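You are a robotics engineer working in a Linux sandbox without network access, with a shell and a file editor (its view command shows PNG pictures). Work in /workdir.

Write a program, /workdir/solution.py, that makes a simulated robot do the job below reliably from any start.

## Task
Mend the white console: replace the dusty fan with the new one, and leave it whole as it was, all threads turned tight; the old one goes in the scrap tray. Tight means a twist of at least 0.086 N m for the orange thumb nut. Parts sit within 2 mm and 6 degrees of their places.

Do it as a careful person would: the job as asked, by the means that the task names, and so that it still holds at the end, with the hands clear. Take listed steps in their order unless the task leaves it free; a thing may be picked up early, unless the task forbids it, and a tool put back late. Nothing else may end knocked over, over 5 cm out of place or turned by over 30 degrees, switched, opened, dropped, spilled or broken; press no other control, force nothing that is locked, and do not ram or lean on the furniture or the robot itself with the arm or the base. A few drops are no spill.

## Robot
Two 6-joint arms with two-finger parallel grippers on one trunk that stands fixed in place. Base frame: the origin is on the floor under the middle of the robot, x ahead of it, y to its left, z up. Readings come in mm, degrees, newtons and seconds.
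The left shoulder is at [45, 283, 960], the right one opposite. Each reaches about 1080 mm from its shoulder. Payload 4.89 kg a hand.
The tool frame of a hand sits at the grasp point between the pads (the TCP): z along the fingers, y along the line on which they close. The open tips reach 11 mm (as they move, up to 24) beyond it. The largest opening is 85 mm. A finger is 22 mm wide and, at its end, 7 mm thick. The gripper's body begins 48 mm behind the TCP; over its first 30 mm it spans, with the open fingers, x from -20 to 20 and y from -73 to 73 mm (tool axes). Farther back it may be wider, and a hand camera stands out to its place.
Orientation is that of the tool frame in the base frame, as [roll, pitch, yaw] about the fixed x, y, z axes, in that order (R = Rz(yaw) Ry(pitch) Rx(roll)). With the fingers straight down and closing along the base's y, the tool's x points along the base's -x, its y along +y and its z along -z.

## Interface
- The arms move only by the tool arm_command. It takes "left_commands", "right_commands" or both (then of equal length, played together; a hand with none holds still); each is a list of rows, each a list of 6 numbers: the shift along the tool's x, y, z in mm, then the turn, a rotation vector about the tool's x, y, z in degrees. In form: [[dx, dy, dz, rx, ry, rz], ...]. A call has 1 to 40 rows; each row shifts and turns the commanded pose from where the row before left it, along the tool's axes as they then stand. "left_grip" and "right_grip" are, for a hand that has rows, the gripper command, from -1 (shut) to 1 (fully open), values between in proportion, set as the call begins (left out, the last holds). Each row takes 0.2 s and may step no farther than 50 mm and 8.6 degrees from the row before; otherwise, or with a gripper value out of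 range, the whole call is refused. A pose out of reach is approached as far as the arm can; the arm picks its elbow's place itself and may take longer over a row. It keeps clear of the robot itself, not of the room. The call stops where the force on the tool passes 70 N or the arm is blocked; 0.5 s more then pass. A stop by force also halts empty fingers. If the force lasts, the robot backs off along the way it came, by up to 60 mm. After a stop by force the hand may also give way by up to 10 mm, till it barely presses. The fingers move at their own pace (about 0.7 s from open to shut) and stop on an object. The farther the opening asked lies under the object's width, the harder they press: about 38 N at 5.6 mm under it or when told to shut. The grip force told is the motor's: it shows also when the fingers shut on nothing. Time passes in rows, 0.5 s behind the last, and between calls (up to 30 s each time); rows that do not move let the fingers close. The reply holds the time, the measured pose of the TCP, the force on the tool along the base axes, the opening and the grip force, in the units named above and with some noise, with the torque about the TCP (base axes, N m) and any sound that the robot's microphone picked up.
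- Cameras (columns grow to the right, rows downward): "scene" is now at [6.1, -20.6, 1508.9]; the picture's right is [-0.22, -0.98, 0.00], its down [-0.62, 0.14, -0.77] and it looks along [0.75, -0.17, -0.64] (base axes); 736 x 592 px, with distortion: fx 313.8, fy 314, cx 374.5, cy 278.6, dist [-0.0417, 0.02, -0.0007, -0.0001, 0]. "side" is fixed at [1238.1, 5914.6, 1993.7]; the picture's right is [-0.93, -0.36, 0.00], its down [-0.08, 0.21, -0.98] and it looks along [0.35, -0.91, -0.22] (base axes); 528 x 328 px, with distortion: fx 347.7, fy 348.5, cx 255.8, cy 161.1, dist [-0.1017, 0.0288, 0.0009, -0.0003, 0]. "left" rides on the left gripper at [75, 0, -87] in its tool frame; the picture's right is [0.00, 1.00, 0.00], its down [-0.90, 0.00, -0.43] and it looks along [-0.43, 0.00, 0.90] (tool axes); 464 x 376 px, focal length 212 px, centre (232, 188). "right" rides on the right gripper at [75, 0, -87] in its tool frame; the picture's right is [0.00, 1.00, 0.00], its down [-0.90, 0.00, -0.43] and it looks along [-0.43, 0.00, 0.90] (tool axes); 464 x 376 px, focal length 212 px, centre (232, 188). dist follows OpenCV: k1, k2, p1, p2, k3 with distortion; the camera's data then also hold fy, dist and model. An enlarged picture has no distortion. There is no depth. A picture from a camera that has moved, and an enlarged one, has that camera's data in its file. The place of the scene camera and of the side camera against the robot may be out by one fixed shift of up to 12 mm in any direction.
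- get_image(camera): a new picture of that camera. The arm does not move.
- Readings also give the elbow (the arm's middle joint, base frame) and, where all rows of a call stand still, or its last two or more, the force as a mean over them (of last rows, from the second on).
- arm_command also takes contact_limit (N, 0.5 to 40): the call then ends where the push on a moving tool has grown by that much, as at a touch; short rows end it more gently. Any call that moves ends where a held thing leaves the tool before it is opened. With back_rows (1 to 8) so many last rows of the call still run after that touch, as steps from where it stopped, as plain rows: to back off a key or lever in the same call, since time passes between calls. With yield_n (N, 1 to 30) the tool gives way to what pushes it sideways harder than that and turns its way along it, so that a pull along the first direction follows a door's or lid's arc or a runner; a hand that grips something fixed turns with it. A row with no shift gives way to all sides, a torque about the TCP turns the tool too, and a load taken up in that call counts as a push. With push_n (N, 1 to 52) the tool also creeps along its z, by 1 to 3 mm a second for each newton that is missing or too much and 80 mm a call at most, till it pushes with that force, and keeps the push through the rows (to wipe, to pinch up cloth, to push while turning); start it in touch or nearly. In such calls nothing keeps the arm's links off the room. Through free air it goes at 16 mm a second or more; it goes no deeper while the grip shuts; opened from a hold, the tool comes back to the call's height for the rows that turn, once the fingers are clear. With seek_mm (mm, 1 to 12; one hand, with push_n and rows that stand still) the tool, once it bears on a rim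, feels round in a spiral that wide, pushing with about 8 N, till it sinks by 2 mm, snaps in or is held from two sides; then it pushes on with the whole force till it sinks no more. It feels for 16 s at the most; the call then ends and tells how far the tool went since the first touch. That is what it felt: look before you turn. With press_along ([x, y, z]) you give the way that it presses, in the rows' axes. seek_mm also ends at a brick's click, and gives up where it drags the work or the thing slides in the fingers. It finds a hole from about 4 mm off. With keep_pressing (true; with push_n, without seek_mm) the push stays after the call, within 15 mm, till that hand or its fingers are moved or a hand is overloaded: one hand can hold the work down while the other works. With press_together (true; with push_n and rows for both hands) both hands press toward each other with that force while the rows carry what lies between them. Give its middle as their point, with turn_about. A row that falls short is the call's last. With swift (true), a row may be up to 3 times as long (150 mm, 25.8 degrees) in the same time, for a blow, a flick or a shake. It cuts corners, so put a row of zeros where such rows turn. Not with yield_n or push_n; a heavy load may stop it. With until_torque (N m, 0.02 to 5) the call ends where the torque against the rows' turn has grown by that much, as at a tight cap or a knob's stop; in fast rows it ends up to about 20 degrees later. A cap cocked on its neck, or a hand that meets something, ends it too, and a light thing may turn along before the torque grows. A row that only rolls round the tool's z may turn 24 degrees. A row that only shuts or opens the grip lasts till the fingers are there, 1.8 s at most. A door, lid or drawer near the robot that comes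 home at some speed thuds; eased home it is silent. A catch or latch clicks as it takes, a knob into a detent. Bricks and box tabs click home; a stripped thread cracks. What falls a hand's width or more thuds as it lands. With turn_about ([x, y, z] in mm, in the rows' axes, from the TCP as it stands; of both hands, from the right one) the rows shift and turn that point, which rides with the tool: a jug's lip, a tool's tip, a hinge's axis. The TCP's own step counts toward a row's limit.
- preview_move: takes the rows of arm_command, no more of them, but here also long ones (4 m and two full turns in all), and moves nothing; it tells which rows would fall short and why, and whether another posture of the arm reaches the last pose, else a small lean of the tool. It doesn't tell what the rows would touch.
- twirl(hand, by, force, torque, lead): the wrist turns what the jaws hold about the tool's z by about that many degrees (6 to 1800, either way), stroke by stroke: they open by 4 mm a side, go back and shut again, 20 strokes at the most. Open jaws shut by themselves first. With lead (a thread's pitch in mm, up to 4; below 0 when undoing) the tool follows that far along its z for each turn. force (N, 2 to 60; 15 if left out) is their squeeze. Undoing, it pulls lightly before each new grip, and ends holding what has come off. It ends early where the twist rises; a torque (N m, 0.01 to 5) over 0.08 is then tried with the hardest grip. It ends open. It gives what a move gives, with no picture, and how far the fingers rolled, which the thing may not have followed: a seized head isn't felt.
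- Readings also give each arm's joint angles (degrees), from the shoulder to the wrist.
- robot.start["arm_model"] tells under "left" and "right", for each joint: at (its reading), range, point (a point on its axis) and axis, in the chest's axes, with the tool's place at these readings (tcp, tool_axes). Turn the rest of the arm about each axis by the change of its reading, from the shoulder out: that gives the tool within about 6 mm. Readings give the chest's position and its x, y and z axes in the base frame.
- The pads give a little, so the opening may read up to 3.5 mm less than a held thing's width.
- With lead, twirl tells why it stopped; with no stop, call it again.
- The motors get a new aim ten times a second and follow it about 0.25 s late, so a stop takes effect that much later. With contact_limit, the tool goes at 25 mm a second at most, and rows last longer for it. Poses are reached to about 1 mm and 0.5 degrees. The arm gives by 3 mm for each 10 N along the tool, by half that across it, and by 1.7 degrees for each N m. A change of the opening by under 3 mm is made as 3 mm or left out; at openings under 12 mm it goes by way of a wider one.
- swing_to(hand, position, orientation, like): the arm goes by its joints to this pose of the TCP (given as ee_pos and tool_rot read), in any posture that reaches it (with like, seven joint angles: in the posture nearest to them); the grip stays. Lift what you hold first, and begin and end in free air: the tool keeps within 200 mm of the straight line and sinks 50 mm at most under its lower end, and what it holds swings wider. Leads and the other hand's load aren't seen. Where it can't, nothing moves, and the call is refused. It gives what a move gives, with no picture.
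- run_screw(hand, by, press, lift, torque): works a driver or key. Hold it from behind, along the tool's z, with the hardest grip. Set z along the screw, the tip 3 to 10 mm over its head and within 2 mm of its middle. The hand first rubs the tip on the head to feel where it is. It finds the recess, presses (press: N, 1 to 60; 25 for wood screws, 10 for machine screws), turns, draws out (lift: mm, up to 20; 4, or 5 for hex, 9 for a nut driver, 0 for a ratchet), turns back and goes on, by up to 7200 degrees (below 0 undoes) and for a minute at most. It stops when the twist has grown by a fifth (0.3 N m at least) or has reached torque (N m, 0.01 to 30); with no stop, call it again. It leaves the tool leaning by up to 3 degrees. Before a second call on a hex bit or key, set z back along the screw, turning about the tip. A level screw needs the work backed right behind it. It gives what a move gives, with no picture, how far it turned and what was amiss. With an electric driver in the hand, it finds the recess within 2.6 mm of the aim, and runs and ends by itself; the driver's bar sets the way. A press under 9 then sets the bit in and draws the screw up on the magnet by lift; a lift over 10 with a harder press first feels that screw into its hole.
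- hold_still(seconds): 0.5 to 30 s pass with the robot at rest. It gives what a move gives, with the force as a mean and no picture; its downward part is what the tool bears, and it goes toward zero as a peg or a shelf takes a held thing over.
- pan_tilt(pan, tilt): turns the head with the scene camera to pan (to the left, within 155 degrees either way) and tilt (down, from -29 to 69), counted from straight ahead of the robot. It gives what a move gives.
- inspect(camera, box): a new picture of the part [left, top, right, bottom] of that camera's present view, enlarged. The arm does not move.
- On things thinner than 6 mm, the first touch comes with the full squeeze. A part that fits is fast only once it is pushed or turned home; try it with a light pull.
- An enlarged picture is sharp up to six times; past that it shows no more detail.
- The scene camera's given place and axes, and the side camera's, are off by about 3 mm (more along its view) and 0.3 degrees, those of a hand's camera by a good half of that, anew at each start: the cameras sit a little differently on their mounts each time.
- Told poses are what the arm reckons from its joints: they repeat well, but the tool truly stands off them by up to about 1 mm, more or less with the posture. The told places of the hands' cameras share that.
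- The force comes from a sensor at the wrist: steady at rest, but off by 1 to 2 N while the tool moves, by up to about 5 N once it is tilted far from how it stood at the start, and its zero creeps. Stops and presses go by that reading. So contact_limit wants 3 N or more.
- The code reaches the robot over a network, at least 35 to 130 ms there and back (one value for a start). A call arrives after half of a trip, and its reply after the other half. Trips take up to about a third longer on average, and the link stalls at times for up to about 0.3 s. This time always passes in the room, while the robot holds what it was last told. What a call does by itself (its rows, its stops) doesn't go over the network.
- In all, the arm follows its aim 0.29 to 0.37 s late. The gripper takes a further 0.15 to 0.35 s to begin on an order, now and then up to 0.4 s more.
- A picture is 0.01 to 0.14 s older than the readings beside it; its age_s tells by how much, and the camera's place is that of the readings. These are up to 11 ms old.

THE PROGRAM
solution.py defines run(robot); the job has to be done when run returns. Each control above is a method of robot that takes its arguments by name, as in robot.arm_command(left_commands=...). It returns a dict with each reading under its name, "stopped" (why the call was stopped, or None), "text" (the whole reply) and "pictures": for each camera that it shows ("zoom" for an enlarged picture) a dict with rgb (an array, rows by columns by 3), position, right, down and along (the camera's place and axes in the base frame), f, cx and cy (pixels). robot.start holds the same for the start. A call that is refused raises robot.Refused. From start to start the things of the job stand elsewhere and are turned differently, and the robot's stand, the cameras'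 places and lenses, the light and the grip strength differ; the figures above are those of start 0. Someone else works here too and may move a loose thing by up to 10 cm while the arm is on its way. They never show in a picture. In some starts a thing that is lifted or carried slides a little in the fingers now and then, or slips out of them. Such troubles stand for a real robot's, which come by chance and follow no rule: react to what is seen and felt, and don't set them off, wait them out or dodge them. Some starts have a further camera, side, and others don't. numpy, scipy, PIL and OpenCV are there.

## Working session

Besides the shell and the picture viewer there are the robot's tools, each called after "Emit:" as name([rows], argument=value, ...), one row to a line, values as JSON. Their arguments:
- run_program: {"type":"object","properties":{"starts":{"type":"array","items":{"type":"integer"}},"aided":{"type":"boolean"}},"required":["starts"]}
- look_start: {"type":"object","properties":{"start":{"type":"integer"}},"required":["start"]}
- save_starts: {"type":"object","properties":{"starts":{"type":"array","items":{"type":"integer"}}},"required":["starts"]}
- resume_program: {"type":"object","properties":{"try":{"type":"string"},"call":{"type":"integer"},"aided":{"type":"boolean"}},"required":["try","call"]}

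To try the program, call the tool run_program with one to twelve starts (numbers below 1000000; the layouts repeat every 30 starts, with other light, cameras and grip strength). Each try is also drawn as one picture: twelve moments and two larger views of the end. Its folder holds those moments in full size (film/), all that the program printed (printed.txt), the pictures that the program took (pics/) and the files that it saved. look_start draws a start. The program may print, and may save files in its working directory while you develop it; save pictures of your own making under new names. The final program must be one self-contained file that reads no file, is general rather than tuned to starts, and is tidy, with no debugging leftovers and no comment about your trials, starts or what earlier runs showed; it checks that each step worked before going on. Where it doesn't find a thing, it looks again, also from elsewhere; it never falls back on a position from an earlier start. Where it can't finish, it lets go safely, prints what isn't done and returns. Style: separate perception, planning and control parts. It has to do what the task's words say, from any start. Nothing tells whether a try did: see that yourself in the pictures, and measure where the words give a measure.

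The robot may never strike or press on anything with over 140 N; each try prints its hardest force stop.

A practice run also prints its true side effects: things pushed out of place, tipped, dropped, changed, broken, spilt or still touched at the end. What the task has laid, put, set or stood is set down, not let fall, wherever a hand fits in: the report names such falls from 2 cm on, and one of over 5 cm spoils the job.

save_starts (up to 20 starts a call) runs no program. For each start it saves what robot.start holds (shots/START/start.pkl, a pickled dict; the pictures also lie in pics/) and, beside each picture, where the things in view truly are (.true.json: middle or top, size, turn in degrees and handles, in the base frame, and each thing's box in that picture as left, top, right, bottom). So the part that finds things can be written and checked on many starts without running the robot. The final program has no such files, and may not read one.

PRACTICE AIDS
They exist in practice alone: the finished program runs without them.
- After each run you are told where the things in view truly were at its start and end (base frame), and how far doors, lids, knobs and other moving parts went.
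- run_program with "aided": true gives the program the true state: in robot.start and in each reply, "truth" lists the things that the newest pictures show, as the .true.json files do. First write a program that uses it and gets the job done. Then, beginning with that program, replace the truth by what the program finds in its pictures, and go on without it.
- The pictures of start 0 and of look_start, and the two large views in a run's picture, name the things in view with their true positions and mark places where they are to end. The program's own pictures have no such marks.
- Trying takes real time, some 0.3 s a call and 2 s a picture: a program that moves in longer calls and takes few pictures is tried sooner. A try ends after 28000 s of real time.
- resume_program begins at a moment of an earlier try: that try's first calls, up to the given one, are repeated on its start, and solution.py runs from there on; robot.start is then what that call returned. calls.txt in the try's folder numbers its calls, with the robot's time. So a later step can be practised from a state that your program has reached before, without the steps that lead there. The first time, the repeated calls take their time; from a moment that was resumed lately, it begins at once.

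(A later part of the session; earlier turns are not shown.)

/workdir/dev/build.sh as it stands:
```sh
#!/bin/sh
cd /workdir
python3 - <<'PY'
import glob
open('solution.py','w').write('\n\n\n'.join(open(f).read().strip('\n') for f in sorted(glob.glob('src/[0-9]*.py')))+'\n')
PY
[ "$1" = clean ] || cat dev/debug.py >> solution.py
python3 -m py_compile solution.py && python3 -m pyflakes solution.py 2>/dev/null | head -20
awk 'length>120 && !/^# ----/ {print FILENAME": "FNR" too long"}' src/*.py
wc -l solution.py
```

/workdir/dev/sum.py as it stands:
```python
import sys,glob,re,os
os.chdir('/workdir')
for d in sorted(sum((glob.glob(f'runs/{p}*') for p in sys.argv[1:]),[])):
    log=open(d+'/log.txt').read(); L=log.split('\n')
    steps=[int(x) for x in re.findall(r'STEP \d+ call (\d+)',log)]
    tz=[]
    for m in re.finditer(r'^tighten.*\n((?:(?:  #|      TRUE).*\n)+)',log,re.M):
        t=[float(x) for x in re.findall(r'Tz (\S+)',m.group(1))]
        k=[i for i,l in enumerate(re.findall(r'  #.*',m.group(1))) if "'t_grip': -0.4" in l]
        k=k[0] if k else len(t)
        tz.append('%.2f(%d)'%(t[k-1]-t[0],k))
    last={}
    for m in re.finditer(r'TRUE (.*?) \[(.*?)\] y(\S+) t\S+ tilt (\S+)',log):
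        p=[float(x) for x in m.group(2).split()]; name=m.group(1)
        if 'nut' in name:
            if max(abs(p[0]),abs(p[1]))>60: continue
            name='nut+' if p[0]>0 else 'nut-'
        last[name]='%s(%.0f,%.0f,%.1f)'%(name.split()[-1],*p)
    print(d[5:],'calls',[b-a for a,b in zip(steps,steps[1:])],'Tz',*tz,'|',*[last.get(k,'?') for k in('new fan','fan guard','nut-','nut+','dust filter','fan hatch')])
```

```bash
cd /workdir; python3 dev/sum.py 039 | cut -c1-260; grep -n "^!!" runs/039_*/log.txt | cut -c1-200
```

```text
039_start30 calls [14, 6, 35, 16, 33, 33, 17, 29, 23, 24, 55, 58, 20, 33] Tz 0.19(12) 0.14(14) | fan(1,-0,-42.3) guard(1,-1,-27.1) nut-(-24,-26,-25.2) nut+(26,25,-25.1) filter(1,-0,0.8) hatch(1,-0,-5.3)
039_start36 calls [14, 6, 15, 16, 33, 33, 17, 29, 25, 22, 59, 61, 46, 23] Tz 0.12(12) 0.15(13) | fan(-0,0,-42.1) guard(-0,0,-9.1) nut-(-25,-25,-25.0) nut+(24,25,-25.1) filter(1,-1,-18.1) hatch(-0,0,-5.1)
039_start39 calls [14, 6, 15, 16, 33, 33, 17, 29, 23, 24, 61, 62, 23, 21] Tz 0.13(15) 0.15(15) | fan(-1,1,-41.9) guard(0,-0,-26.9) nut-(-25,-25,-24.9) nut+(25,25,-25.0) filter(1,-0,1.1) hatch(0,0,-4.8)
039_start40 calls [14, 6, 15, 16, 33, 35, 18, 29, 25, 22, 60, 68, 23, 20] Tz 0.15(13) 0.12(23) | fan(0,0,-42.5) guard(-1,-0,-27.5) nut-(-25,-25,-25.4) nut+(25,25,-25.6) filter(0,-1,0.5) hatch(-1,-0,-6.4)
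039_start41 calls [14, 6, 15, 16, 34, 33, 17, 29, 22, 26, 60, 60, 20, 24] Tz 0.20(16) 0.16(14) | fan(1,1,-41.4) guard(-1,-0,-26.4) nut-(-25,-26,-24.5) nut+(25,25,-24.5) filter(1,-0,1.5) hatch(0,1,-4.5)
039_start43 calls [14, 6, 15, 16, 34, 33, 17, 29, 25, 46, 55, 59, 21, 20] Tz 0.16(11) 0.16(11) | fan(0,1,-41.8) guard(1,1,-26.8) nut-(-25,-25,-24.7) nut+(25,24,-24.8) filter(1,1,-17.8) hatch(0,-0,-4.8)
039_start44 calls [14, 6, 15, 16, 35, 33, 17, 29, 44, 22, 59, 98, 23, 21] Tz 0.14(16) 0.05(40) 0.26(7) | fan(-0,-0,-43.0) guard(-0,-0,-28.0) nut-(-25,-27,-25.8) nut+(25,24,-26.3) filter(-1,-1,-19.1) hatch(1,-1,-6.1)
039_start45 calls [14, 6, 15, 16, 36, 33, 17, 29, 25, 22, 82, 61, 21, 22] Tz 0.13(15) 0.19(15) | fan(1,-0,-41.3) guard(0,0,-26.3) nut-(-24,-26,-24.3) nut+(26,24,-24.3) filter(1,0,-17.3) hatch(1,-0,-4.3)
039_start49 calls [14, 6, 15, 32, 36, 33, 17, 29, 24, 24, 69, 62, 20, 22] Tz 0.29(26) 0.15(14) | fan(1,-0,-41.6) guard(-0,-0,-26.6) nut-(-25,-25,-24.5) nut+(26,25,-24.5) filter(0,-1,-17.4) hatch(0,-1,-4.5)
039_start50 calls [14, 6, 15, 16, 34, 33, 18, 29, 25, 22, 57, 54, 20, 22] Tz 0.15(13) 0.12(10) | fan(1,0,-41.5) guard(-1,-0,-26.6) nut-(-25,-25,-24.5) nut+(25,24,-24.5) filter(1,0,1.5) hatch(-0,-1,-4.6)
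039_start51 calls [14, 6, 15, 16, 33, 33, 17, 29, 25, 25, 58, 92, 20, 24] Tz 0.14(12) 0.02(40) 0.19(4) | fan(-1,-1,-41.7) guard(-1,-1,-26.7) nut-(-26,-26,-24.7) nut+(24,24,-24.7) filter(-0,-0,-17.7) hatch(-0,-0,-5.7)
039_start52 calls [14, 6, 15, 16, 33, 33, 48, 29, 25, 24, 60, 57, 24, 20] Tz 0.15(14) 0.13(11) | fan(-1,-1,-42.2) guard(-1,-1,-27.2) nut-(-26,-25,-25.1) nut+(24,25,-25.3) filter(-1,0,-18.1) hatch(-1,0,-6.2)
runs/039_start30/log.txt:66:!! set_down Mishap the hatch slipped out of the fingers
runs/039_start30/log.txt:67:!! lay_aside Mishap the hatch slipped out of the fingers
runs/039_start30/log.txt:68:!! take_out Mishap the hatch slipped out of the fingers
runs/039_start30/log.txt:74:!! find Blocked the arm did not get to where it was sent
runs/039_start30/log.txt:75:!! take Blocked the arm did not get to where it was sent
runs/039_start30/log.txt:76:!! take_out Blocked the arm did not get to where it was sent
runs/039_start30/log.txt:716:!! take Mishap the hatch slipped out of the fingers
runs/039_start30/log.txt:717:!! put_in Mishap the hatch slipped out of the fingers
runs/039_start36/log.txt:653:!! put_in Mishap the dust filter does not go into its place
runs/039_start36/log.txt:665:!! set_down Mishap the dust filter slipped out of the fingers
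runs/039_start36/log.txt:666:!! lay_aside Mishap the dust filter slipped out of the fingers
runs/039_start36/log.txt:667:!! put_in Mishap the dust filter slipped out of the fingers
runs/039_start43/log.txt:385:!! close_on Mishap the fingers did not get hold of the guard
runs/039_start43/log.txt:386:!! take Mishap the fingers did not get hold of the guard
runs/039_start43/log.txt:387:!! put_in Mishap the fingers did not get hold of the guard
runs/039_start44/log.txt:358:!! lower_over_seat Mishap the new fan slipped out of the fingers
runs/039_start44/log.txt:359:!! put_in Mishap the new fan slipped out of the fingers
runs/039_start45/log.txt:433:!! close_on Mishap the fingers did not get hold of the second nut
runs/039_start45/log.txt:434:!! take Mishap the fingers did not get hold of the second nut
runs/039_start45/log.txt:435:!! put_in Mishap the fingers did not get hold of the second nut
runs/039_start49/log.txt:92:!! lay_aside Mishap the dust filter slipped out of the fingers
runs/039_start49/log.txt:93:!! take_out Mishap the dust filter slipped out of the fingers
runs/039_start52/log.txt:241:!! take Mishap the guard slipped out of the fingers
runs/039_start52/log.txt:242:!! take_out Mishap the guard slipped out of the fingers
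runs/039_start52/log.txt:281:!! set_down Mishap the guard slipped out of the fingers
runs/039_start52/log.txt:282:!! lay_aside Mishap the guard slipped out of the fingers
runs/039_start52/log.txt:283:!! take_out Mishap the guard slipped out of the fingers
```

```bash
cd /workdir && sed -n 55,84p runs/039_start30/log.txt | cut -c1-330; echo ------; sed -n 622,668p runs/039_start36/log.txt | cut -c1-300
```

```text
  #30 t56  n8 {} [255.9  -36.41  51.76] y-0.27 t0.33 j43 F [0.0, -0.3, -1.0] Tz 0.02 w 14.0 36.7 
      TRUE fan hatch [257.09 -36.7   19.26] y0.03 t0.11 tilt 0 {}
measure_held  t56 #30
  #31 view 8 zoom
    fit v8 HATCH [256.25 -36.53  20.53] y-0.38 t0.48 vs guess [-0.19 -0.05  0.23 -0.03  0.13 -0.12] q [0.97, 0.97, 0.97, 0.97] seen 0.57 0.5s
    held [-0.03 -0.05  0.3  -0.04 -0.09 -0.12]
set_down  t56 #31
  #32 t58  n4 {} [256.29 -35.44  -6.94] y0.33 t0.49 j42 F [0.1, 0.0, -0.8] Tz 0.02 w 14.0 36.9 
      TRUE fan hatch [256.49 -36.01 -38.74] y0.03 t0.11 tilt 0 {}
  #33 t60  n18 {'_limit': 4.0} [256.4  -35.23 -25.34] y0.33 t0.49 j42 F [-0.4, -0.3, 1.6] Tz 0.01 w 0.0 26.8 stopped in row 9 the held thing left the tool
      TRUE fan hatch [257.26 -35.32 -67.74] y0.03 t0.11 tilt 0 {}
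!! set_down Mishap the hatch slipped out of the fingers
!! lay_aside Mishap the hatch slipped out of the fingers
!! take_out Mishap the hatch slipped out of the fingers
take_out hatch t60 #33
take hatch t60 #33
find hatch t60 #33
  #34 t61  n3 {} [256.29 -35.21  31.96] y0.33 t0.40 j42 F [0.1, 0.5, -0.5] Tz -0.02 w 0.0 30.3 stopped in row 2 the held thing left the tool
  #35 t62  n3 {} [256.22 -35.28  32.36] y0.33 t0.49 j42 F [-0.3, -0.2, -0.3] Tz -0.02 w 0.0 30.3 
!! find Blocked the arm did not get to where it was sent
!! take Blocked the arm did not get to where it was sent
!! take_out Blocked the arm did not get to where it was sent
take_out hatch t62 #35
take hatch t62 #35
find hatch t62 #35
  #36 t64  n2 {} [256.4  -35.35  49.86] y0.33 t0.49 j42 F [-0.1, -0.1, -0.9] Tz 0.0 w 0.0 29.6 
  #37 t65  n5 {'t_grip': 1.0} [255.41 -35.52 161.06] y0.13 t0.31 j43 F [-0.2, -0.8, -0.1] Tz 0.0 w 85.1 0.2 
  #38 view 9
    fit v9 HATCH [256.21 -35.04 -67.5 ] y0.23 t0.26 vs guess [35.95  0.76 10.   -0.18  0.27  0.23] q [1.0, 1.0, 1.0, 1.0] seen 0.91 2.4s
examine hatch t65 #38
------
    fit v50 FILTER [260.89 -31.49 -67.77] y0.10 t0.17 vs guess [ 0.5  -0.11 10.87 -0.18 -0.09 -0.01] q [0.93, 0.93, 0.93, 0.93] seen 0.77 0.6s
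close_on dust filter t665 #334
  #335 t668  n3 {'t_grip': -0.46} [260.71 -31.28  49.18] y-0.08 t0.19 j48 F [0.6, -0.6, 0.1] Tz -0.03 w 23.6 0.1 
  #336 t672  n19 {'_limit': 6} [260.61 -31.33 -25.12] y-0.08 t0.40 j48 F [0.4, -0.2, 0.8] Tz -0.01 w 23.2 0.1 
  #337 t674  n5 {'_limit': 6} [260.72 -31.04 -36.12] y-0.08 t0.32 j48 F [0.9, -0.1, 1.0] Tz -0.01 w 23.2 0.1 
  #338 t675  n1 {'t_grip': -0.68} [260.65 -31.11 -36.12] y-0.08 t0.32 j48 F [0.8, -0.2, 0.8] Tz -0.01 w 13.1 0.0 
  #339 t676  n1 {'t_grip': -1.0} [260.65 -31.11 -36.12] y-0.08 t0.32 j48 F [0.6, -0.1, 1.0] Tz -0.01 w 12.0 41.8 
    held [ 0.37  0.   -0.27 -0.   -0.1   0.  ]
  #340 t678  n7 {'_limit': 16.0} [260.62 -31.05 -20.12] y-0.08 t0.32 j48 F [0.8, -1.0, 0.1] Tz -0.04 w 12.0 41.8 
      TRUE dust filter [260.89 -30.68 -52.72] y0.12 t0.14 tilt 0 {}
  #341 t680  n3 {} [260.43 -31.42  49.18] y-0.08 t0.32 j48 F [0.9, -0.5, -0.4] Tz -0.03 w 12.0 41.4 
      TRUE dust filter [260.35 -31.41  16.28] y0.12 t0.14 tilt 0 {}
lower_over_seat dust filter t680 #341
  #342 t682  n8 {} [-0.06 -0.24 49.72] y-0.08 t0.35 j65 F [1.0, -0.5, 0.7] Tz -0.02 w 12.0 42.3 
      TRUE dust filter [ 0.07 -0.86 16.92] y0.12 t0.14 tilt 0 {}
  #343 view 51
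measure_held  t682 #343
    fit v51 FILTER [-0.01 -0.65 18.01] y-0.04 t0.28 vs guess [-0.48 -0.21 -0.45 -0.26 -0.05 -0.01] q [0.83, 0.83, 0.8, 0.8] seen 0.51 0.5s
    held [-0.11 -0.21 -0.73 -0.26 -0.14 -0.01]
    fit v51 CONSOLE [0.11 0.15 0.01] y0.01 t0.01 vs guess [ 0.11  0.15  0.01 -0.    0.01  0.01] q [1.0, 0.94, 0.82, 0.74] seen 0.47 0.1s
  #344 t684  n2 {} [ 0.49 -0.24 35.01] y0.01 t0.23 j65 F [0.2, -0.5, 0.3] Tz -0.01 w 12.0 42.2 
      TRUE dust filter [ 0.63 -0.3   1.9 ] y0.11 t0.13 tilt 0 {}
  #345 t686  n11 {'_limit': 4.0} [ 0.96  0.68 25.7 ] y-0.09 t0.33 j65 F [0.4, -1.1, 1.2] Tz 0.01 w 12.0 41.4 stopped in row 7 touch
      TRUE dust filter [ 1.31  0.41 -8.1 ] y0.11 t0.13 tilt 1 {}
  #346 t689  n2 {'push_n': 10.0, 'eek_mm': 3} [ 0.24  0.54 20.01] y0.01 t2.38 j66 F [0.5, -0.9, 2.8] Tz -0.01 w 12.0 41.9 stopped in row 2 it sank and bears again, or is held from two sides the right tool went since the first touch: [-0.5, 0.3, -5.0]
      TRUE dust filter [  2.     1.13 -18.1 ] y0.11 t0.13 tilt 6 {}
  #347 t690  n6 {'_limit': 10.0} [ 0.1   0.68 20.01] y0.01 t2.38 j66 F [0.5, -0.6, 2.3] Tz -0.01 w 12.0 41.9 stopped in row 4 touch
  #348 t692  n7 {'_limit': 16.0} [ 0.21  0.61 35.71] y0.01 t2.38 j66 F [0.7, -0.7, 0.1] Tz -0.02 w 12.0 42.0 
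      TRUE dust filter [ 2.03  1.12 -2.1 ] y0.11 t0.13 tilt 6 {}
  #349 t694  n2 {} [ 0.31  0.68 49.81] y0.01 t2.38 j66 F [0.6, -0.2, -0.3] Tz -0.04 w 12.0 41.7 
      TRUE dust filter [ 1.36  0.41 11.9 ] y0.11 t0.13 tilt 6 {}
!! put_in Mishap the dust filter does not go into its place
put_in dust filter t694 #349
lay_aside  t694 #349
  #350 t696  n8 {} [259.67 -31.84  49.53] y0.11 t0.52 j48 F [0.5, -0.2, 0.5] Tz -0.02 w 12.0 41.9 
      TRUE dust filter [260.23 -31.62  13.33] y0.11 t0.13 tilt 3 {}
measure_held  t696 #350
  #351 view 52 zoom
    fit v52 FILTER [260.58 -31.68  17.91] y-0.11 t3.38 vs guess [ 0.7   0.05  0.53 -0.07 -3.24 -0.16] q [0.87, 0.87, 0.87, 0.87] seen 0.50 0.5s
    held [ 0.59 -0.16 -0.2  -0.32 -3.36 -0.15]
set_down  t696 #351
  #352 t698  n4 {} [261.74 -31.61  -6.48] y0.01 t3.53 j47 F [0.6, -0.5, 0.8] Tz -0.01 w 0.0 29.7 stopped in row 4 the held thing left the tool
      TRUE dust filter [260.05 -31.59 -68.67] y0.11 t0.13 tilt 0 {}
!! set_down Mishap the dust filter slipped out of the fingers
!! lay_aside Mishap the dust filter slipped out of the fingers
!! put_in Mishap the dust filter slipped out of the fingers
put_in dust filter t698 #352
```

```bash
cd /workdir && sed -n 366,402p runs/039_start43/log.txt | cut -c1-250; echo ------; sed -n 414,455p runs/039_start45/log.txt | cut -c1-250
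```

```text
STEP 9 call 189
put_in guard t383 #189
take guard t383 #189
find guard t383 #189
examine guard t383 #189
  #190 t386  n9 {'t_grip': 1.0} [-323.85   19.91   49.95] y-0.10 t0.02 j90 F [1.2, -0.1, -0.1] Tz 0.0 w 85.1 0.0 
  #191 view 33 zoom
  #192 t387  n4 {'t_grip': 1.0} [-399.73   21.4    50.46] y-0.10 t0.02 j96 F [0.8, 0.3, 0.4] Tz 0.01 w 85.1 0.1 
  #193 view 34 zoom
    fit v33 GUARD [-398.83   21.27  -77.46] y-0.07 t0.48 vs guess [ 0.66  0.16 -0.04 -0.03  0.39  0.01] q [0.79, 0.79, 0.79, 0.79] seen 1.00 0.6s
    fit v34 GUARD [-399.09   21.26  -77.19] y-0.07 t0.06 vs guess [ 0.4   0.15  0.23  0.03 -0.14  0.01] q [0.82, 0.82, 0.81, 0.81] seen 1.00 0.7s
close_on guard t387 #193
  #194 t390  n3 {'t_grip': -0.32} [-398.74   22.24   50.76] y-0.10 t0.02 j95 F [0.6, 0.3, 0.1] Tz 0.01 w 29.1 0.0 
  #195 t396  n23 {'_limit': 6} [-398.94   22.15  -38.94] y-0.10 t0.02 j95 F [0.9, 0.4, 0.5] Tz 0.01 w 29.1 0.0 
      TRUE fan guard [-471.19   50.06  -77.15] y-5.00 t0.09 tilt 0 {}
  #196 t398  n5 {'_limit': 6} [-399.02   22.07  -50.04] y-0.10 t0.02 j95 F [0.8, 0.6, 0.3] Tz 0.01 w 29.1 0.1 
  #197 t399  n1 {'t_grip': -0.54} [-399.09   22.    -50.04] y-0.10 t0.02 j95 F [0.8, 0.7, 0.5] Tz 0.01 w 19.2 0.1 
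  #198 t400  n1 {'t_grip': -1.0} [-399.09   22.    -50.04] y-0.10 t0.02 j95 F [0.6, 0.7, 0.3] Tz 0.01 w 0.0 29.6 
  #199 t402  n1 {'t_grip': -0.32} [-399.09   22.    -50.04] y-0.10 t0.02 j95 F [0.9, 0.7, 0.5] Tz 0.01 w 28.8 0.0 
!! close_on Mishap the fingers did not get hold of the guard
!! take Mishap the fingers did not get hold of the guard
!! put_in Mishap the fingers did not get hold of the guard
put_in guard t402 #199
take guard t402 #199
find guard t402 #199
examine guard t402 #199
  #200 t404  n4 {} [-398.38   21.61   50.86] y-0.10 t0.02 j95 F [0.5, 0.4, -0.4] Tz 0.0 w 28.8 0.0 
  #201 t405  n4 {'t_grip': 1.0} [-323.43   21.61   50.75] y0.00 t0.40 j90 F [0.8, 0.5, 0.1] Tz 0.0 w 85.1 0.1 
  #202 view 35 zoom
  #203 t407  n4 {'t_grip': 1.0} [-399.23   20.9    50.26] y-0.10 t0.17 j95 F [0.7, 0.5, 0.3] Tz 0.0 w 85.1 0.1 
  #204 view 36 zoom
    fit v35 GUARD [-413.21    7.55  -60.79] y1.21 t0.85 vs guess [-14.13 -13.74  16.61   0.67   0.46   1.28] q [0.04, 0.04, 0.03, 0.02] seen 0.97 0.6s
    fit v36 GUARD [-415.06    5.21  -77.43] y1.99 t3.42 vs guess [-15.95 -16.08  -0.03  -2.51  -2.39   2.  ] q [0.03, 0.02, 0.02, 0.01] seen 0.99 0.5s
examine guard t407 #204
  #205 t411  n8 {} [-399.09   21.04   49.86] y-179.80 t0.25 j-85 F [0.4, 0.4, 0.2] Tz 0.0 w 85.1 0.1 
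  #206 t412  n4 {'t_grip': 1.0} [-473.97   21.39   50.47] y179.60 t0.34 j-79 F [1.1, 0.2, -0.2] Tz 0.0 w 85.1 0.1 
  #207 view 37 zoom
------
put_in second nut t414 #213
take second nut t414 #213
find second nut t414 #213
examine second nut t414 #213
  #214 t417  n6 {'t_grip': 1.0} [-168.62  -20.39   49.63] y0.09 t0.25 j68 F [0.3, 0.1, 0.1] Tz 0.0 w 85.2 0.0 
  #215 view 39 zoom
  #216 t418  n4 {'t_grip': 1.0} [-244.21  -19.59   49.57] y0.09 t0.31 j74 F [-0.1, 0.1, -0.6] Tz 0.01 w 85.2 0.0 
  #217 view 40 zoom
    fit v39 NUT [-243.68  -20.14  -63.89] y-6.76 t0.06 vs guess [ 0.45 -0.19 14.   -0.   -0.   -6.76] q [0.95, 0.75, 0.75, 0.41] seen 0.57 0.1s
    fit v40 NUT [-245.54  -20.12  -63.89] y9.52 t0.06 vs guess [-1.41 -0.16 14.   -0.    0.    9.52] q [0.92, 0.9, 0.86, 0.35] seen 0.77 0.1s
close_on second nut t418 #217
  #218 t420  n3 {'t_grip': -0.36} [-243.01  -20.08   50.17] y-0.31 t0.43 j75 F [-0.6, 0.2, -0.4] Tz 0.0 w 27.2 0.1 
  #219 t425  n20 {'_limit': 6} [-243.12  -19.94  -29.83] y0.19 t0.37 j74 F [-0.1, -0.1, 0.0] Tz 0.01 w 27.2 0.1 
      TRUE orange thumb nut [-180.16  -47.53  -67.28] y-31.91 t0.06 tilt 0 {}
  #220 t426  n3 {} [-243.83  -20.08  -29.53] y0.19 t0.31 j74 F [0.4, 0.2, -0.4] Tz -0.01 w 27.2 0.1 
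  #221 t428  n6 {'_limit': 6} [-243.62  -20.14  -43.33] y0.19 t0.31 j74 F [-0.4, 0.1, -0.2] Tz 0.0 w 27.2 0.2 
  #222 t430  n1 {'t_grip': -0.59} [-243.62  -20.14  -43.33] y0.19 t0.31 j74 F [-0.4, 0.1, 0.0] Tz 0.0 w 17.2 0.0 
  #223 t431  n1 {'t_grip': -1.0} [-243.62  -20.14  -43.33] y0.19 t0.31 j74 F [-0.5, -0.1, 0.0] Tz 0.01 w 0.0 25.0 
  #224 t432  n1 {'t_grip': -0.36} [-243.62  -20.14  -43.33] y0.19 t0.31 j74 F [-0.2, 0.1, 0.1] Tz 0.01 w 26.8 0.2 
!! close_on Mishap the fingers did not get hold of the second nut
!! take Mishap the fingers did not get hold of the second nut
!! put_in Mishap the fingers did not get hold of the second nut
put_in second nut t432 #224
take second nut t432 #224
find second nut t432 #224
examine second nut t432 #224
  #225 t434  n3 {} [-243.57  -20.36   49.67] y0.19 t0.31 j74 F [-0.2, 0.4, -1.0] Tz -0.01 w 26.8 0.0 
  #226 t435  n4 {'t_grip': 1.0} [-167.84  -20.18   49.83] y0.09 t0.20 j68 F [-0.5, 0.3, -0.8] Tz 0.0 w 85.2 0.0 
  #227 view 41 zoom
  #228 t437  n4 {'t_grip': 1.0} [-243.85  -21.21   50.77] y0.09 t0.28 j74 F [0.1, 0.2, -0.6] Tz 0.0 w 85.2 0.0 
  #229 view 42 zoom
    fit v41 NUT [-242.52  -27.31  -77.9 ] y0.00 t0.06 vs guess [ 1.2 -7.2  0.   0.   0.   0. ] q [0.0, 0.0, 0.0, 0.0] seen 0.57 0.0s
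    fit v42 NUT [-256.92   -6.31  -77.87] y0.00 t0.06 vs guess [-13.2  13.8   0.    0.    0.    0. ] q [0.0, 0.0, 0.0, 0.0] seen 0.77 0.1s
examine second nut t437 #229
  #230 t440  n8 {} [-243.85  -21.07   50.87] y179.69 t0.33 j-105 F [-0.1, -0.4, -0.3] Tz 0.0 w 85.2 0.0 
  #231 t441  n4 {'t_grip': 1.0} [-319.16  -20.13   49.11] y-179.91 t0.37 j-99 F [0.0, -0.6, -0.2] Tz 0.0 w 85.2 0.1 
  #232 view 43 zoom
  #233 t443  n4 {'t_grip': 1.0} [-243.43  -20.22   50.07] y-179.91 t0.27 j-106 F [-0.5, -0.1, -0.2] Tz 0.0 w 85.2 0.1 
  #234 view 44 zoom
    fit v43 NUT [-246.12  -12.91  -77.88] y-180.00 t0.06 vs guess [ 2.4 -7.2  0.   0.   0.   0. ] q [0.0, 0.0, 0.0, 0.0] seen 0.57 0.1s
    fit v44 NUT [-229.92  -30.91  -77.91] y-180.00 t0.06 vs guess [-13.8  10.8   0.    0.    0.    0. ] q [0.0, 0.0, 0.0, 0.0] seen 0.77 0.1s
  #235 t446  n8 {} [-243.57  -20.22   50.27] y-0.11 t0.09 j75 F [-0.6, 0.2, -0.7] Tz 0.01 w 85.2 0.1 
```

```bash
cd /workdir && for r in 039_start51 039_start44 038_start47 039_start49; do echo == $r; awk '/^screw_on/{p=1} /^STEP/{p=0} p' runs/$r/log.txt | grep -v TRUE | sed -E 's/ F \[[^]]*\]//; s/\{[^}]*\}//' | awk '{ if ($0 ~ /^  #/) { match($0,/j-?[0-9]+/); j=substr($0,RSTART,RLENGTH); match($0,/Tz [-0-9.]+/); t=substr($0,RSTART+3,RLENGTH-3); s=($0 ~ /stopped/)?"*":""; printf "%s:%s%s ", j,t,s } else if ($0 !~ /fit/) print "\n" $0 }'; echo; done
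```

```text
== 039_start51

screw_on second nut t470 #229
j57:0.0 j-168:0.01 j-167:0.01 j-167:0.0 j-168:-0.01 j-167:0.0 j-167:0.0 j-167:0.01 j-167:-0.01* j-167:0.0 j168:0.02 j-168:0.0 j168:-0.01 j-168:0.01 j168:0.01 j-168:0.0 j168:0.01 j-168:0.0 j168:0.01 j-168:0.0 j168:0.0 j-168:0.02 j-22:-0.03* j-168:0.0 
tighten  t551 #253
j-168:-0.01 j-168:-0.04 j-162:-0.04 j-156:-0.03 j-150:0.04 j-145:-0.03 j-138:0.01 j-133:0.06 j-127:0.17 j-124:0.06 j-118:0.11 j-114:0.13 j-114:0.01 j-114:0.01 j58:0.0 j59:0.0 : : 
screw_on first nut t605 #288
j61:0.01 j-168:0.01 j-168:0.01 j-168:0.02 j-168:0.01 j-168:-0.16 j-168:-0.22* j-168:-0.16 j168:0.02 j-168:0.01 j168:-0.01 j-168:0.0 j168:0.02 j-168:0.0 j168:0.02 j-168:0.02 j168:0.02 j-168:0.01 j168:0.03 j-169:0.01 j-11:-0.05* j-168:0.02 
tighten  t683 #310
j-168:0.02 j-168:0.02 j-162:0.02 j-157:0.0 j-150:-0.05 j-144:0.05 j-138:-0.05 j-133:0.04 j-126:0.06 j-120:0.1 j-114:0.11 j-109:0.13 j-105:0.02 j-100:0.03 j-93:0.04 j-87:0.02 j-81:0.04 j-76:0.06 j-69:0.06 j-63:0.06 j-57:0.04 j-51:-0.01 j-45:0.08 j-39:-0.02 j-34:0.0 j-27:0.03 j-21:0.0 j-16:0.01 j-9:0.06 j-3:-0.01 j3:0.07 j9:0.07 j15:0.01 j21:0.03 j27:0.06 j33:0.06 j39:0.04 j45:0.06 j50:0.09 j57:0.04 j57:0.01 j57:-0.02* j-168:0.01 
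tighten  t744 #353
j-168:0.0 j-168:0.01 j-163:0.25 j-160:0.19 j-159:0.02 j-159:0.0 j61:0.0 j59:-0.01 : : 
== 039_start44

screw_on second nut t467 #247
j59:0.03 j-168:0.01 j-168:0.0 j-168:0.0 j-168:0.0 j-168:-0.01* j-168:-0.01 j168:0.04 j-168:0.02 j168:0.04 j-168:0.01 j168:0.04 j-168:0.02 j168:0.01 j-168:0.01 j168:0.01 j-168:0.02 j168:0.0 j-168:0.02 j-17:0.02* j-173:0.01 
tighten  t537 #268
j-173:0.01 j-173:0.01 j-167:0.05 j-161:-0.01 j-155:-0.04 j-149:-0.01 j-143:0.02 j-137:0.08 j-131:0.03 j-125:0.07 j-119:0.11 j-116:0.1 j-110:0.15 j-107:0.12 j-104:0.16 j-102:0.15 j-101:0.01 j-101:-0.01 j59:0.0 j60:0.01 : : 
screw_on first nut t600 #310
j60:0.01 j-168:0.01 j-168:0.0 j-168:0.01 j-168:0.0 j-168:0.0 j-168:0.01* j-168:0.01 j168:0.03 j-168:0.01 j168:0.01 j-168:0.01 j168:0.03 j-168:0.01 j168:0.0 j-168:0.01 j168:0.01 j-168:0.02 j168:0.02 j-168:0.01 j-1:-0.04* j-170:0.01 
tighten  t674 #332
j-170:0.0 j-170:0.03 j-164:0.05 j-158:0.0 j-152:0.04 j-146:0.05 j-140:0.05 j-134:0.02 j-128:0.05 j-122:0.03 j-116:0.05 j-110:0.09 j-104:0.05 j-98:0.07 j-92:0.05 j-86:0.07 j-80:0.06 j-74:0.04 j-68:0.05 j-62:0.05 j-56:0.05 j-50:0.05 j-44:0.04 j-38:0.05 j-32:0.04 j-26:0.06 j-20:0.03 j-14:0.06 j-8:0.01 j-2:0.07 j4:0.06 j10:0.05 j16:0.05 j22:0.13 j25:0.06 j31:0.08 j37:0.09 j43:0.06 j49:0.06 j55:0.05 j56:0.01 j57:-0.13* j-169:0.01 
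tighten  t735 #375
j-169:0.01 j-169:-0.04 j-163:0.02 j-158:-0.01 j-151:-0.05 j-146:0.14 j-143:0.27 j-142:0.01 j-142:0.0 j61:0.01 j60:0.01 : : 
== 038_start47

screw_on second nut t472 #235
j64:-0.01 j-168:0.01 j-168:0.01 j-168:0.01 j-168:0.0 j-168:0.01* j-168:0.0 j168:0.02 j-168:0.0 j168:0.02 j-168:0.01 j168:0.02 j-168:0.0 j168:-0.02 j-168:-0.01 j168:-0.02 j-168:0.01 j168:0.01 j-168:0.01 j2:-0.06* j-169:0.01 
tighten  t551 #256
j-169:0.01 j-169:0.05 j-163:0.03 j-157:0.03 j-151:0.1 j-145:0.09 j-139:0.11 j-136:0.11 j-133:0.12 j-130:0.14 j-127:0.13 j-126:0.01 j-126:0.0 j64:-0.01 j65:0.0 : : 
screw_on first nut t604 #289
j66:0.01 j-168:0.02 j-168:0.0 j-168:0.0 j-168:0.02 j-168:0.02* j-168:0.02 j168:0.01 j-168:0.01 j168:0.02 j-168:-0.01 j3:0.0* j-168:0.0 
tighten  t640 #302
j-168:0.0 j-168:0.01 j-162:0.02 j-157:0.01 j-150:0.01 j-145:0.01 j-138:0.0 j-132:0.0 j-126:0.02 j-120:-0.01 j-114:0.02 j-108:0.01 j-102:0.02 j-96:0.0 j-96:0.0 j168:0.02 j-168:0.0 j168:-0.01 j-168:0.01 j168:0.03 j-168:0.0 j119:-0.04* j-168:0.01 
tighten  t702 #325
j-168:0.0 j-168:0.05 j-162:0.04 j-156:0.03 j-150:0.08 j-144:0.07 j-138:0.08 j-132:0.1 j-129:0.05 j-123:0.15 j-120:0.02 j-114:0.04 j-108:0.04 j-102:0.03 j-96:0.05 j-90:0.05 j-84:0.03 j-78:-0.01 j-72:0.02 j-66:0.05 j-60:0.05 j-54:0.05 j-48:0.03 j-42:0.05 j-36:0.05 j-30:0.03 j-24:0.04 j-18:0.06 j-12:0.05 j-6:0.07 j-0:0.03 j6:0.08 j12:0.05 j18:0.06 j24:0.05 j30:0.03 j36:0.08 j42:0.08 j48:0.04 j54:0.06 j54:-0.01 j54:-0.12* j-169:0.0 
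tighten  t765 #368
j-169:0.0 j-169:0.09 j-163:0.26 j-160:0.21 j-160:-0.01 j-160:-0.02 j66:-0.01 j65:0.0 : : 
== 039_start49

screw_on second nut t477 #247
j60:-0.01 j-168:0.0 j-168:-0.01 j-168:-0.01 j-168:-0.1 j-168:-0.07* j-168:-0.15 j168:0.01 j-168:-0.01 j168:0.01 j-168:-0.02 j168:0.01 j-168:-0.01 j168:-0.01 j-168:-0.01 j168:0.01 j-168:-0.01 j168:0.0 j-168:-0.01 j-28:-0.01* j-170:0.0 
tighten  t552 #268
j-170:0.0 j-170:-0.04 j-164:-0.03 j-158:0.02 j-152:-0.01 j-146:-0.02 j-140:-0.02 j-134:0.02 j-128:0.0 j-122:0.0 j-116:0.03 j-110:0.12 j-107:0.01 j-101:0.02 j-95:0.04 j-89:0.04 j-83:0.03 j-77:0.02 j-71:0.02 j-65:0.09 j-59:0.03 j-53:0.01 j-47:0.05 j-41:0.02 j-36:0.14 j-32:0.29 j-32:-0.01 j-32:-0.01 j59:0.0 : : 
screw_on first nut t630 #320
j61:0.0 j-168:0.01 j-168:0.01 j-168:0.01 j-168:-0.04 j-168:-0.04* j-168:-0.04 j167:0.01 j-168:0.01 j168:0.01 j-168:0.01 j168:0.01 j-168:0.0 j168:0.01 j-168:0.0 j168:0.01 j-168:-0.01 j168:0.02 j-168:0.01 j-8:-0.05* j-171:0.0 
tighten  t699 #341
j-171:0.0 j-171:0.0 j-165:0.06 j-159:0.06 j-153:0.05 j-147:0.01 j-141:0.03 j-135:-0.14 j-129:0.1 j-126:0.08 j-120:0.13 j-117:0.09 j-111:0.15 j-108:0.15 j-108:0.0 j-108:0.0 j60:-0.01 j60:0.0 : : 
```

```bash
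cd /workdir && cat runs/*/log.txt 2>/dev/null | grep -o "heard: .*" | cut -c1-60 | sort | uniq -c | sort -rn | head; ls dev dev/ex; grep -l -i "crack" runs/*/log.txt runs/*/printed.txt 2>/dev/null | head
```

```text
     77 heard: pop
     63 heard: snap
      8 heard: thud
      1 heard: snap stops so far: 1, the hardest at 70 N
dev:
build.sh
cal.pkl
debug.py
drop.sh
ed.py
ex
fl
full
g12
g18
geo.py
grips.py
lg
lib0.py
mont.py
resume.py
scenes0.png
scenes1.png
scenes2.png
slides.py
src_bak_a
sum.py
t.png
t1.py
t2.py
t3.py
t4.py
t5.py
t6.py
t7.py
tv.py

dev/ex:
drop.py
drop_base.py
nutgrip.py
nutseek.py
reach.py
seekall.py
```

```bash
cd /workdir && awk '/^tighten  t683/{p=1} /^STEP/{p=0} p' runs/039_start51/log.txt | cut -c1-200 | head -64
```

```text
tighten  t683 #310
  #311 t684  n4 {} [-25.27 -24.91  -0.17] y-130.88 t0.13 j-168 F [-0.4, 0.2, 0.4] Tz 0.02 w 24.0 0.0 
  #312 t686  n1 {'t_grip': -1.0} [-25.17 -25.01  -0.17] y-130.88 t0.13 j-168 F [-0.8, -0.3, 0.7] Tz 0.02 w 16.1 33.9 
  #313 t687  n3 {} [-25.17 -25.01  -0.17] y-136.68 t0.18 j-162 F [-0.5, -0.1, 0.1] Tz 0.02 w 16.1 33.9 
      TRUE orange thumb nut [-25.99 -25.02 -24.67] y-43.08 t0.04 tilt 0 {}
  #314 t689  n3 {} [-25.27 -25.01  -0.27] y-142.58 t0.14 j-157 F [-0.1, 0.6, 0.7] Tz 0.0 w 16.1 33.2 
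      TRUE orange thumb nut [-25.99 -25.02 -24.67] y-48.08 t0.04 tilt 0 {}
  #315 t690  n3 {} [-25.27 -25.01  -0.27] y-148.78 t0.14 j-150 F [-0.8, -0.4, 0.7] Tz -0.05 w 16.1 33.6 
      TRUE orange thumb nut [-25.99 -25.02 -24.67] y-53.08 t0.04 tilt 0 {}
  #316 t692  n3 {} [-25.27 -25.01  -0.27] y-154.68 t0.14 j-144 F [0.0, 0.1, 0.5] Tz 0.05 w 15.6 34.0 
  #317 t693  n3 {} [-25.27 -25.01  -0.27] y-160.68 t0.14 j-138 F [-1.4, 0.2, 1.8] Tz -0.05 w 15.1 33.9 
  #318 t694  n3 {} [-25.27 -25.01  -0.37] y-166.58 t0.04 j-133 F [0.4, 0.5, 0.2] Tz 0.04 w 14.9 33.9 
      TRUE orange thumb nut [-25.99 -25.02 -24.67] y-55.08 t0.04 tilt 0 {}
  #319 t696  n3 {} [-25.37 -24.91  -0.37] y-172.78 t0.04 j-126 F [0.1, -0.1, 0.2] Tz 0.06 w 14.9 33.9 
      TRUE orange thumb nut [-25.99 -25.02 -24.67] y-60.08 t0.04 tilt 0 {}
  #320 t697  n3 {} [-25.37 -24.91  -0.37] y-178.78 t0.04 j-120 F [-0.7, 0.2, 0.6] Tz 0.1 w 14.9 33.5 
      TRUE orange thumb nut [-25.99 -25.02 -24.67] y-65.08 t0.04 tilt 0 {}
  #321 t698  n3 {} [-25.37 -24.91  -0.37] y175.32 t0.09 j-114 F [-0.5, 0.5, 1.7] Tz 0.11 w 14.9 33.8 
      TRUE orange thumb nut [-25.99 -25.02 -24.67] y-70.08 t0.04 tilt 0 {}
  #322 t700  n3 {} [-25.37 -24.91  -0.37] y169.52 t0.11 j-109 F [-0.4, -0.4, 0.8] Tz 0.13 w 14.9 33.6 
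      TRUE orange thumb nut [-25.99 -25.02 -24.67] y-75.08 t0.04 tilt 0 {}
  #323 t701  n3 {} [-25.37 -24.91  -0.47] y166.32 t0.04 j-105 F [-1.1, -0.1, 0.9] Tz 0.02 w 15.1 33.5 
      TRUE orange thumb nut [-25.99 -25.02 -24.67] y-78.08 t0.04 tilt 0 {}
  #324 t702  n3 {} [-25.47 -24.91  -0.47] y160.42 t0.04 j-100 F [-0.5, -0.1, 0.1] Tz 0.03 w 15.1 34.0 
      TRUE orange thumb nut [-25.99 -25.02 -24.67] y-83.08 t0.04 tilt 0 {}
  #325 t704  n3 {} [-25.57 -25.11  -0.47] y154.32 t0.19 j-93 F [-0.9, 0.2, 0.4] Tz 0.04 w 15.1 33.2 
      TRUE new fan [ -0.97  -1.06 -41.69] y88.92 t0.04 tilt 0 {}
      TRUE fan guard [ -0.96  -1.05 -26.69] y-0.08 t0.04 tilt 0 {}
      TRUE orange thumb nut [-25.99 -26.02 -24.67] y-89.08 t0.04 tilt 0 {}
      TRUE orange thumb nut [ 24.08  23.91 -24.71] y-72.08 t0.04 tilt 0 {}
      TRUE white console [ -0.98  -1.06 -67.69] y-0.08 t0.04 tilt 0 {}
  #326 t705  n3 {} [-25.57 -25.11  -0.47] y148.32 t0.11 j-87 F [0.0, -0.8, 0.2] Tz 0.02 w 15.1 33.8 
      TRUE orange thumb nut [-25.99 -26.02 -24.67] y-96.08 t0.04 tilt 0 {}
  #327 t707  n3 {} [-25.47 -25.11  -0.47] y142.12 t0.07 j-81 F [-1.1, 0.3, 0.7] Tz 0.04 w 15.1 33.5 
      TRUE orange thumb nut [-25.99 -26.02 -24.67] y-102.08 t0.04 tilt 0 {}
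  #328 t708  n3 {} [-25.47 -25.11  -0.47] y136.42 t0.07 j-76 F [-0.3, 0.0, 0.6] Tz 0.06 w 14.9 33.7 
      TRUE orange thumb nut [-25.99 -26.02 -24.67] y-108.08 t0.04 tilt 0 {}
  #329 t709  n3 {} [-25.47 -25.01  -0.47] y130.12 t0.11 j-69 F [-1.6, 0.8, 2.6] Tz 0.06 w 14.9 33.7 
      TRUE orange thumb nut [-25.99 -26.02 -24.67] y-115.08 t0.04 tilt 0 {}
  #330 t711  n3 {} [-25.47 -25.01  -0.57] y124.32 t0.11 j-63 F [0.1, -0.2, 0.7] Tz 0.06 w 14.9 33.5 
      TRUE orange thumb nut [-25.99 -26.02 -24.67] y-121.08 t0.04 tilt 0 {}
  #331 t712  n3 {} [-25.47 -25.01  -0.57] y118.22 t0.06 j-57 F [-0.7, 0.9, 1.5] Tz 0.04 w 14.9 33.7 
      TRUE orange thumb nut [-25.99 -26.02 -24.67] y-127.08 t0.04 tilt 0 {}
  #332 t713  n3 {} [-25.47 -25.01  -0.57] y112.32 t0.16 j-51 F [-0.9, -0.4, 0.5] Tz -0.01 w 14.9 33.7 
      TRUE orange thumb nut [-25.99 -26.02 -24.67] y-133.08 t0.04 tilt 0 {}
  #333 t715  n3 {} [-25.47 -25.01  -0.57] y106.32 t0.06 j-45 F [-0.3, 0.4, 0.5] Tz 0.08 w 14.9 33.4 
      TRUE orange thumb nut [-25.99 -26.02 -24.67] y-139.08 t0.04 tilt 0 {}
  #334 t716  n3 {} [-25.37 -25.01  -0.57] y100.22 t0.07 j-39 F [-0.6, -0.4, 0.8] Tz -0.02 w 14.9 34.1 
      TRUE orange thumb nut [-25.99 -26.02 -24.67] y-145.08 t0.04 tilt 0 {}
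  #335 t718  n3 {} [-25.37 -25.01  -0.57] y94.42 t0.07 j-34 F [-0.2, -0.5, 0.3] Tz 0.0 w 14.9 33.8 
      TRUE orange thumb nut [-25.99 -26.02 -24.67] y-151.08 t0.04 tilt 0 {}
  #336 t719  n3 {} [-25.37 -25.21  -0.57] y88.12 t0.04 j-27 F [-1.3, 0.2, 0.4] Tz 0.03 w 14.9 33.8 
      TRUE orange thumb nut [-25.99 -26.02 -24.67] y-157.08 t0.04 tilt 0 {}
  #337 t720  n3 {} [-25.47 -25.21  -0.57] y82.42 t0.07 j-21 F [0.0, 0.3, 0.2] Tz 0.0 w 14.9 33.9 
      TRUE orange thumb nut [-25.99 -26.02 -24.67] y-163.08 t0.04 tilt 0 {}
  #338 t722  n3 {} [-25.37 -25.21  -0.57] y76.32 t0.04 j-16 F [-0.5, -0.8, 0.2] Tz 0.01 w 14.9 33.7 
      TRUE orange thumb nut [-25.99 -26.02 -24.67] y-169.08 t0.04 tilt 0 {}
  #339 t723  n3 {} [-25.47 -25.31  -0.67] y70.12 t0.18 j-9 F [-0.3, 0.1, 0.1] Tz 0.06 w 14.9 33.9 
      TRUE orange thumb nut [-25.99 -26.02 -24.67] y-175.08 t0.04 tilt 0 {}
  #340 t724  n3 {} [-25.47 -25.31  -0.67] y64.12 t0.18 j-3 F [-1.7, 0.1, 2.2] Tz -0.01 w 14.9 34.3 
      TRUE orange thumb nut [-25.99 -26.02 -24.67] y178.92 t0.04 tilt 0 {}
  #341 t726  n3 {} [-25.47 -25.41  -0.67] y58.22 t0.17 j3 F [0.3, 0.5, 0.2] Tz 0.07 w 14.9 33.6 
      TRUE orange thumb nut [-25.99 -26.02 -24.67] y172.92 t0.04 tilt 0 {}
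  #342 t727  n3 {} [-25.47 -25.31  -0.67] y52.32 t0.19 j9 F [-0.6, -0.2, 0.5] Tz 0.07 w 14.9 34.0 
```

```bash
cd /workdir && cat dev/resume.py; cat dev/ex/nutseek.py; awk '/^tighten  t683/{p=1} /^STEP/{p=0} p' runs/039_start51/log.txt | cut -c1-200 | tail -42 | head -30; ls runs | head -40
```

```text
"""resume.py RUN STEP [END] [experiment file]: builds solution.py to go on from that step"""
import sys,glob,pickle,zlib,base64,subprocess,os
os.chdir('/workdir'); subprocess.run(['dev/build.sh'])
d=glob.glob(f'runs/{sys.argv[1]}*')[0]
s=pickle.load(open(f'{d}/state{int(sys.argv[2]):02d}.pkl','rb'))
rest=sys.argv[3:]
if rest and rest[0].isdigit(): s['end']=int(rest.pop(0))
with open('solution.py','a') as f:
    f.write('\nimport zlib as _z, base64 as _b\n_RESUME = _pk.loads(_z.decompress(_b.b64decode(%r)))\n'%base64.b64encode(zlib.compress(pickle.dumps(s))))
    if rest: f.write(open(rest[0]).read())
print('try',os.path.basename(d),'call',s['call'])
def _EXPERIMENT(job):
    arm=job.arm; nut=job.nuts[1]
    def true():
        c=[x for x in _T[0] if 'thumb nut' in x['name']]
        x=min(c,key=lambda x:np.hypot(*(np.array(x['centre'][:2])-arm.tool[:2,3])))
        return '%s tilt %s'%(_C(pose((*x['centre'][:2],x['foot_top_z'][0]))),x['tilt'])
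    job.find(nut)
    job.reach_round(nut,nut.place@grasp_of(NUT))
    arm.play([STILL],opening=17.5); arm.grip(nut); print(true(),_C(arm.tool@DOWN))
    arm.move(at_height(arm.tool,job.top+TRAVEL))
    job.travel(at_height(job.console@nut.seat@inverse(arm.held),job.top+TRAVEL))
    job.sight_console(arm.look()); arm.look(NUT.surround(arm.tool@arm.held,8))
    seat=job.console@nut.seat
    for off in [(0,0),(.7,0),(-.7,0),(0,.7),(0,-.7),(1.4,0),(-1.4,0),(0,1.4),(0,-1.4),(2.1,0),(0,2.1),(-2.8,0)]:
        tool=seat@pose((*off,0))@inverse(arm.held)
        arm.move(raised(tool,11)); arm.settle(raised(tool,11),.3)
        arm.feel_down_to(tool[2,3]-1,5)
        r=job.robot.arm_command(right_commands=[[0]*6]*2); arm.note(r)
        print(off,'at',(inverse(seat)@arm.tool@arm.held)[:3,3],r['right_contact_force'],true())
        if arm.tool[2,3]>tool[2,3]+6:
            t=r['t']; r=job.robot.arm_command(right_commands=[[0]*6]*2,push_n=6,seek_mm=3); arm.note(r)
            print('    seek %.0fs'%(r['t']-t),(inverse(seat)@arm.tool@arm.held)[:3,3],r['right_contact_force'],true(),r['stopped'],[l for l in r['text'].split('\n') if 'seek' in l or 'felt' in l or 'touch' in l])
        arm.move(at_height(arm.tool,tool[2,3]+11))
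    arm.load=None
  #338 t722  n3 {} [-25.37 -25.21  -0.57] y76.32 t0.04 j-16 F [-0.5, -0.8, 0.2] Tz 0.01 w 14.9 33.7 
      TRUE orange thumb nut [-25.99 -26.02 -24.67] y-169.08 t0.04 tilt 0 {}
  #339 t723  n3 {} [-25.47 -25.31  -0.67] y70.12 t0.18 j-9 F [-0.3, 0.1, 0.1] Tz 0.06 w 14.9 33.9 
      TRUE orange thumb nut [-25.99 -26.02 -24.67] y-175.08 t0.04 tilt 0 {}
  #340 t724  n3 {} [-25.47 -25.31  -0.67] y64.12 t0.18 j-3 F [-1.7, 0.1, 2.2] Tz -0.01 w 14.9 34.3 
      TRUE orange thumb nut [-25.99 -26.02 -24.67] y178.92 t0.04 tilt 0 {}
  #341 t726  n3 {} [-25.47 -25.41  -0.67] y58.22 t0.17 j3 F [0.3, 0.5, 0.2] Tz 0.07 w 14.9 33.6 
      TRUE orange thumb nut [-25.99 -26.02 -24.67] y172.92 t0.04 tilt 0 {}
  #342 t727  n3 {} [-25.47 -25.31  -0.67] y52.32 t0.19 j9 F [-0.6, -0.2, 0.5] Tz 0.07 w 14.9 34.0 
      TRUE orange thumb nut [-25.99 -26.02 -24.67] y166.92 t0.04 tilt 0 {}
  #343 t728  n3 {} [-25.47 -25.31  -0.67] y46.32 t0.11 j15 F [-0.3, -0.1, 0.1] Tz 0.01 w 14.9 34.3 
      TRUE orange thumb nut [-25.99 -26.02 -24.67] y160.92 t0.04 tilt 0 {}
  #344 t730  n3 {} [-25.47 -25.31  -0.67] y40.22 t0.20 j21 F [0.2, -0.4, 0.0] Tz 0.03 w 14.9 33.7 
      TRUE orange thumb nut [-25.99 -26.02 -24.67] y154.92 t0.04 tilt 0 {}
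  #345 t731  n3 {} [-25.47 -25.41  -0.67] y34.12 t0.26 j27 F [0.3, -0.3, 0.4] Tz 0.06 w 14.9 33.6 
      TRUE orange thumb nut [-25.99 -26.02 -24.67] y148.92 t0.04 tilt 0 {}
  #346 t733  n3 {} [-25.47 -25.41  -0.67] y28.32 t0.26 j33 F [0.0, -0.2, 0.2] Tz 0.06 w 14.9 34.2 
      TRUE orange thumb nut [-25.99 -26.02 -24.67] y142.92 t0.04 tilt 0 {}
  #347 t734  n3 {} [-25.47 -25.41  -0.67] y22.22 t0.33 j39 F [-1.6, 1.0, 1.8] Tz 0.04 w 14.9 33.7 
      TRUE orange thumb nut [-25.99 -26.02 -24.67] y136.92 t0.04 tilt 0 {}
  #348 t735  n3 {} [-25.57 -25.41  -0.67] y16.22 t0.33 j45 F [-0.8, 0.8, 1.0] Tz 0.06 w 14.9 33.6 
      TRUE orange thumb nut [-25.99 -26.02 -24.67] y130.92 t0.04 tilt 0 {}
  #349 t737  n3 {} [-25.38 -25.51  -0.77] y10.42 t0.11 j50 F [-0.7, 0.2, 0.3] Tz 0.09 w 14.9 34.0 
      TRUE orange thumb nut [-25.99 -26.02 -24.67] y124.92 t0.04 tilt 0 {}
  #350 t738  n3 {} [-25.38 -25.51  -0.77] y4.22 t0.28 j57 F [-1.1, 0.2, 1.2] Tz 0.04 w 14.9 33.7 
      TRUE orange thumb nut [-25.99 -26.02 -24.67] y118.92 t0.04 tilt 0 {}
  #351 t740  n1 {'t_grip': -0.44} [-25.38 -25.51  -0.87] y4.22 t0.25 j57 F [-0.4, 0.0, 0.1] Tz 0.01 w 24.0 0.2 
  #352 t741  n6 {'torque': 0.06, 't_grip': -1.0} [-25.47 -25.51  -0.47] y3.72 t0.25 j57 F [-1.1, 0.4, -0.2] Tz -0.02 w 15.1 33.2 stopped in row 2 the torque grew by the amount asked
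  #353 t744  n11 {'t_grip': -0.44} [-25.77 -25.61   0.53] y-130.48 t0.47 j-168 F [-0.3, 0.2, 0.1] Tz 0.01 w 24.0 0.0 
tighten  t744 #353
003_start21
004_start0
005_start0
006_start0
007_start0
008_start0
009_start0
010_start0
011_start12
011_start18
012_start18
013_start0
014_start0
015_start0
016_start0
017_start1
018_start3
019_start3
020_start0
020_start1
020_start10
020_start13
020_start5
020_start7
021_start10
022_start10
023_start13
024_start13
025_start13
026_start13
027_start13
028_start13
029_start13
030_start13
031_start13
032_start0
032_start1
032_start11
032_start12
032_start17
```

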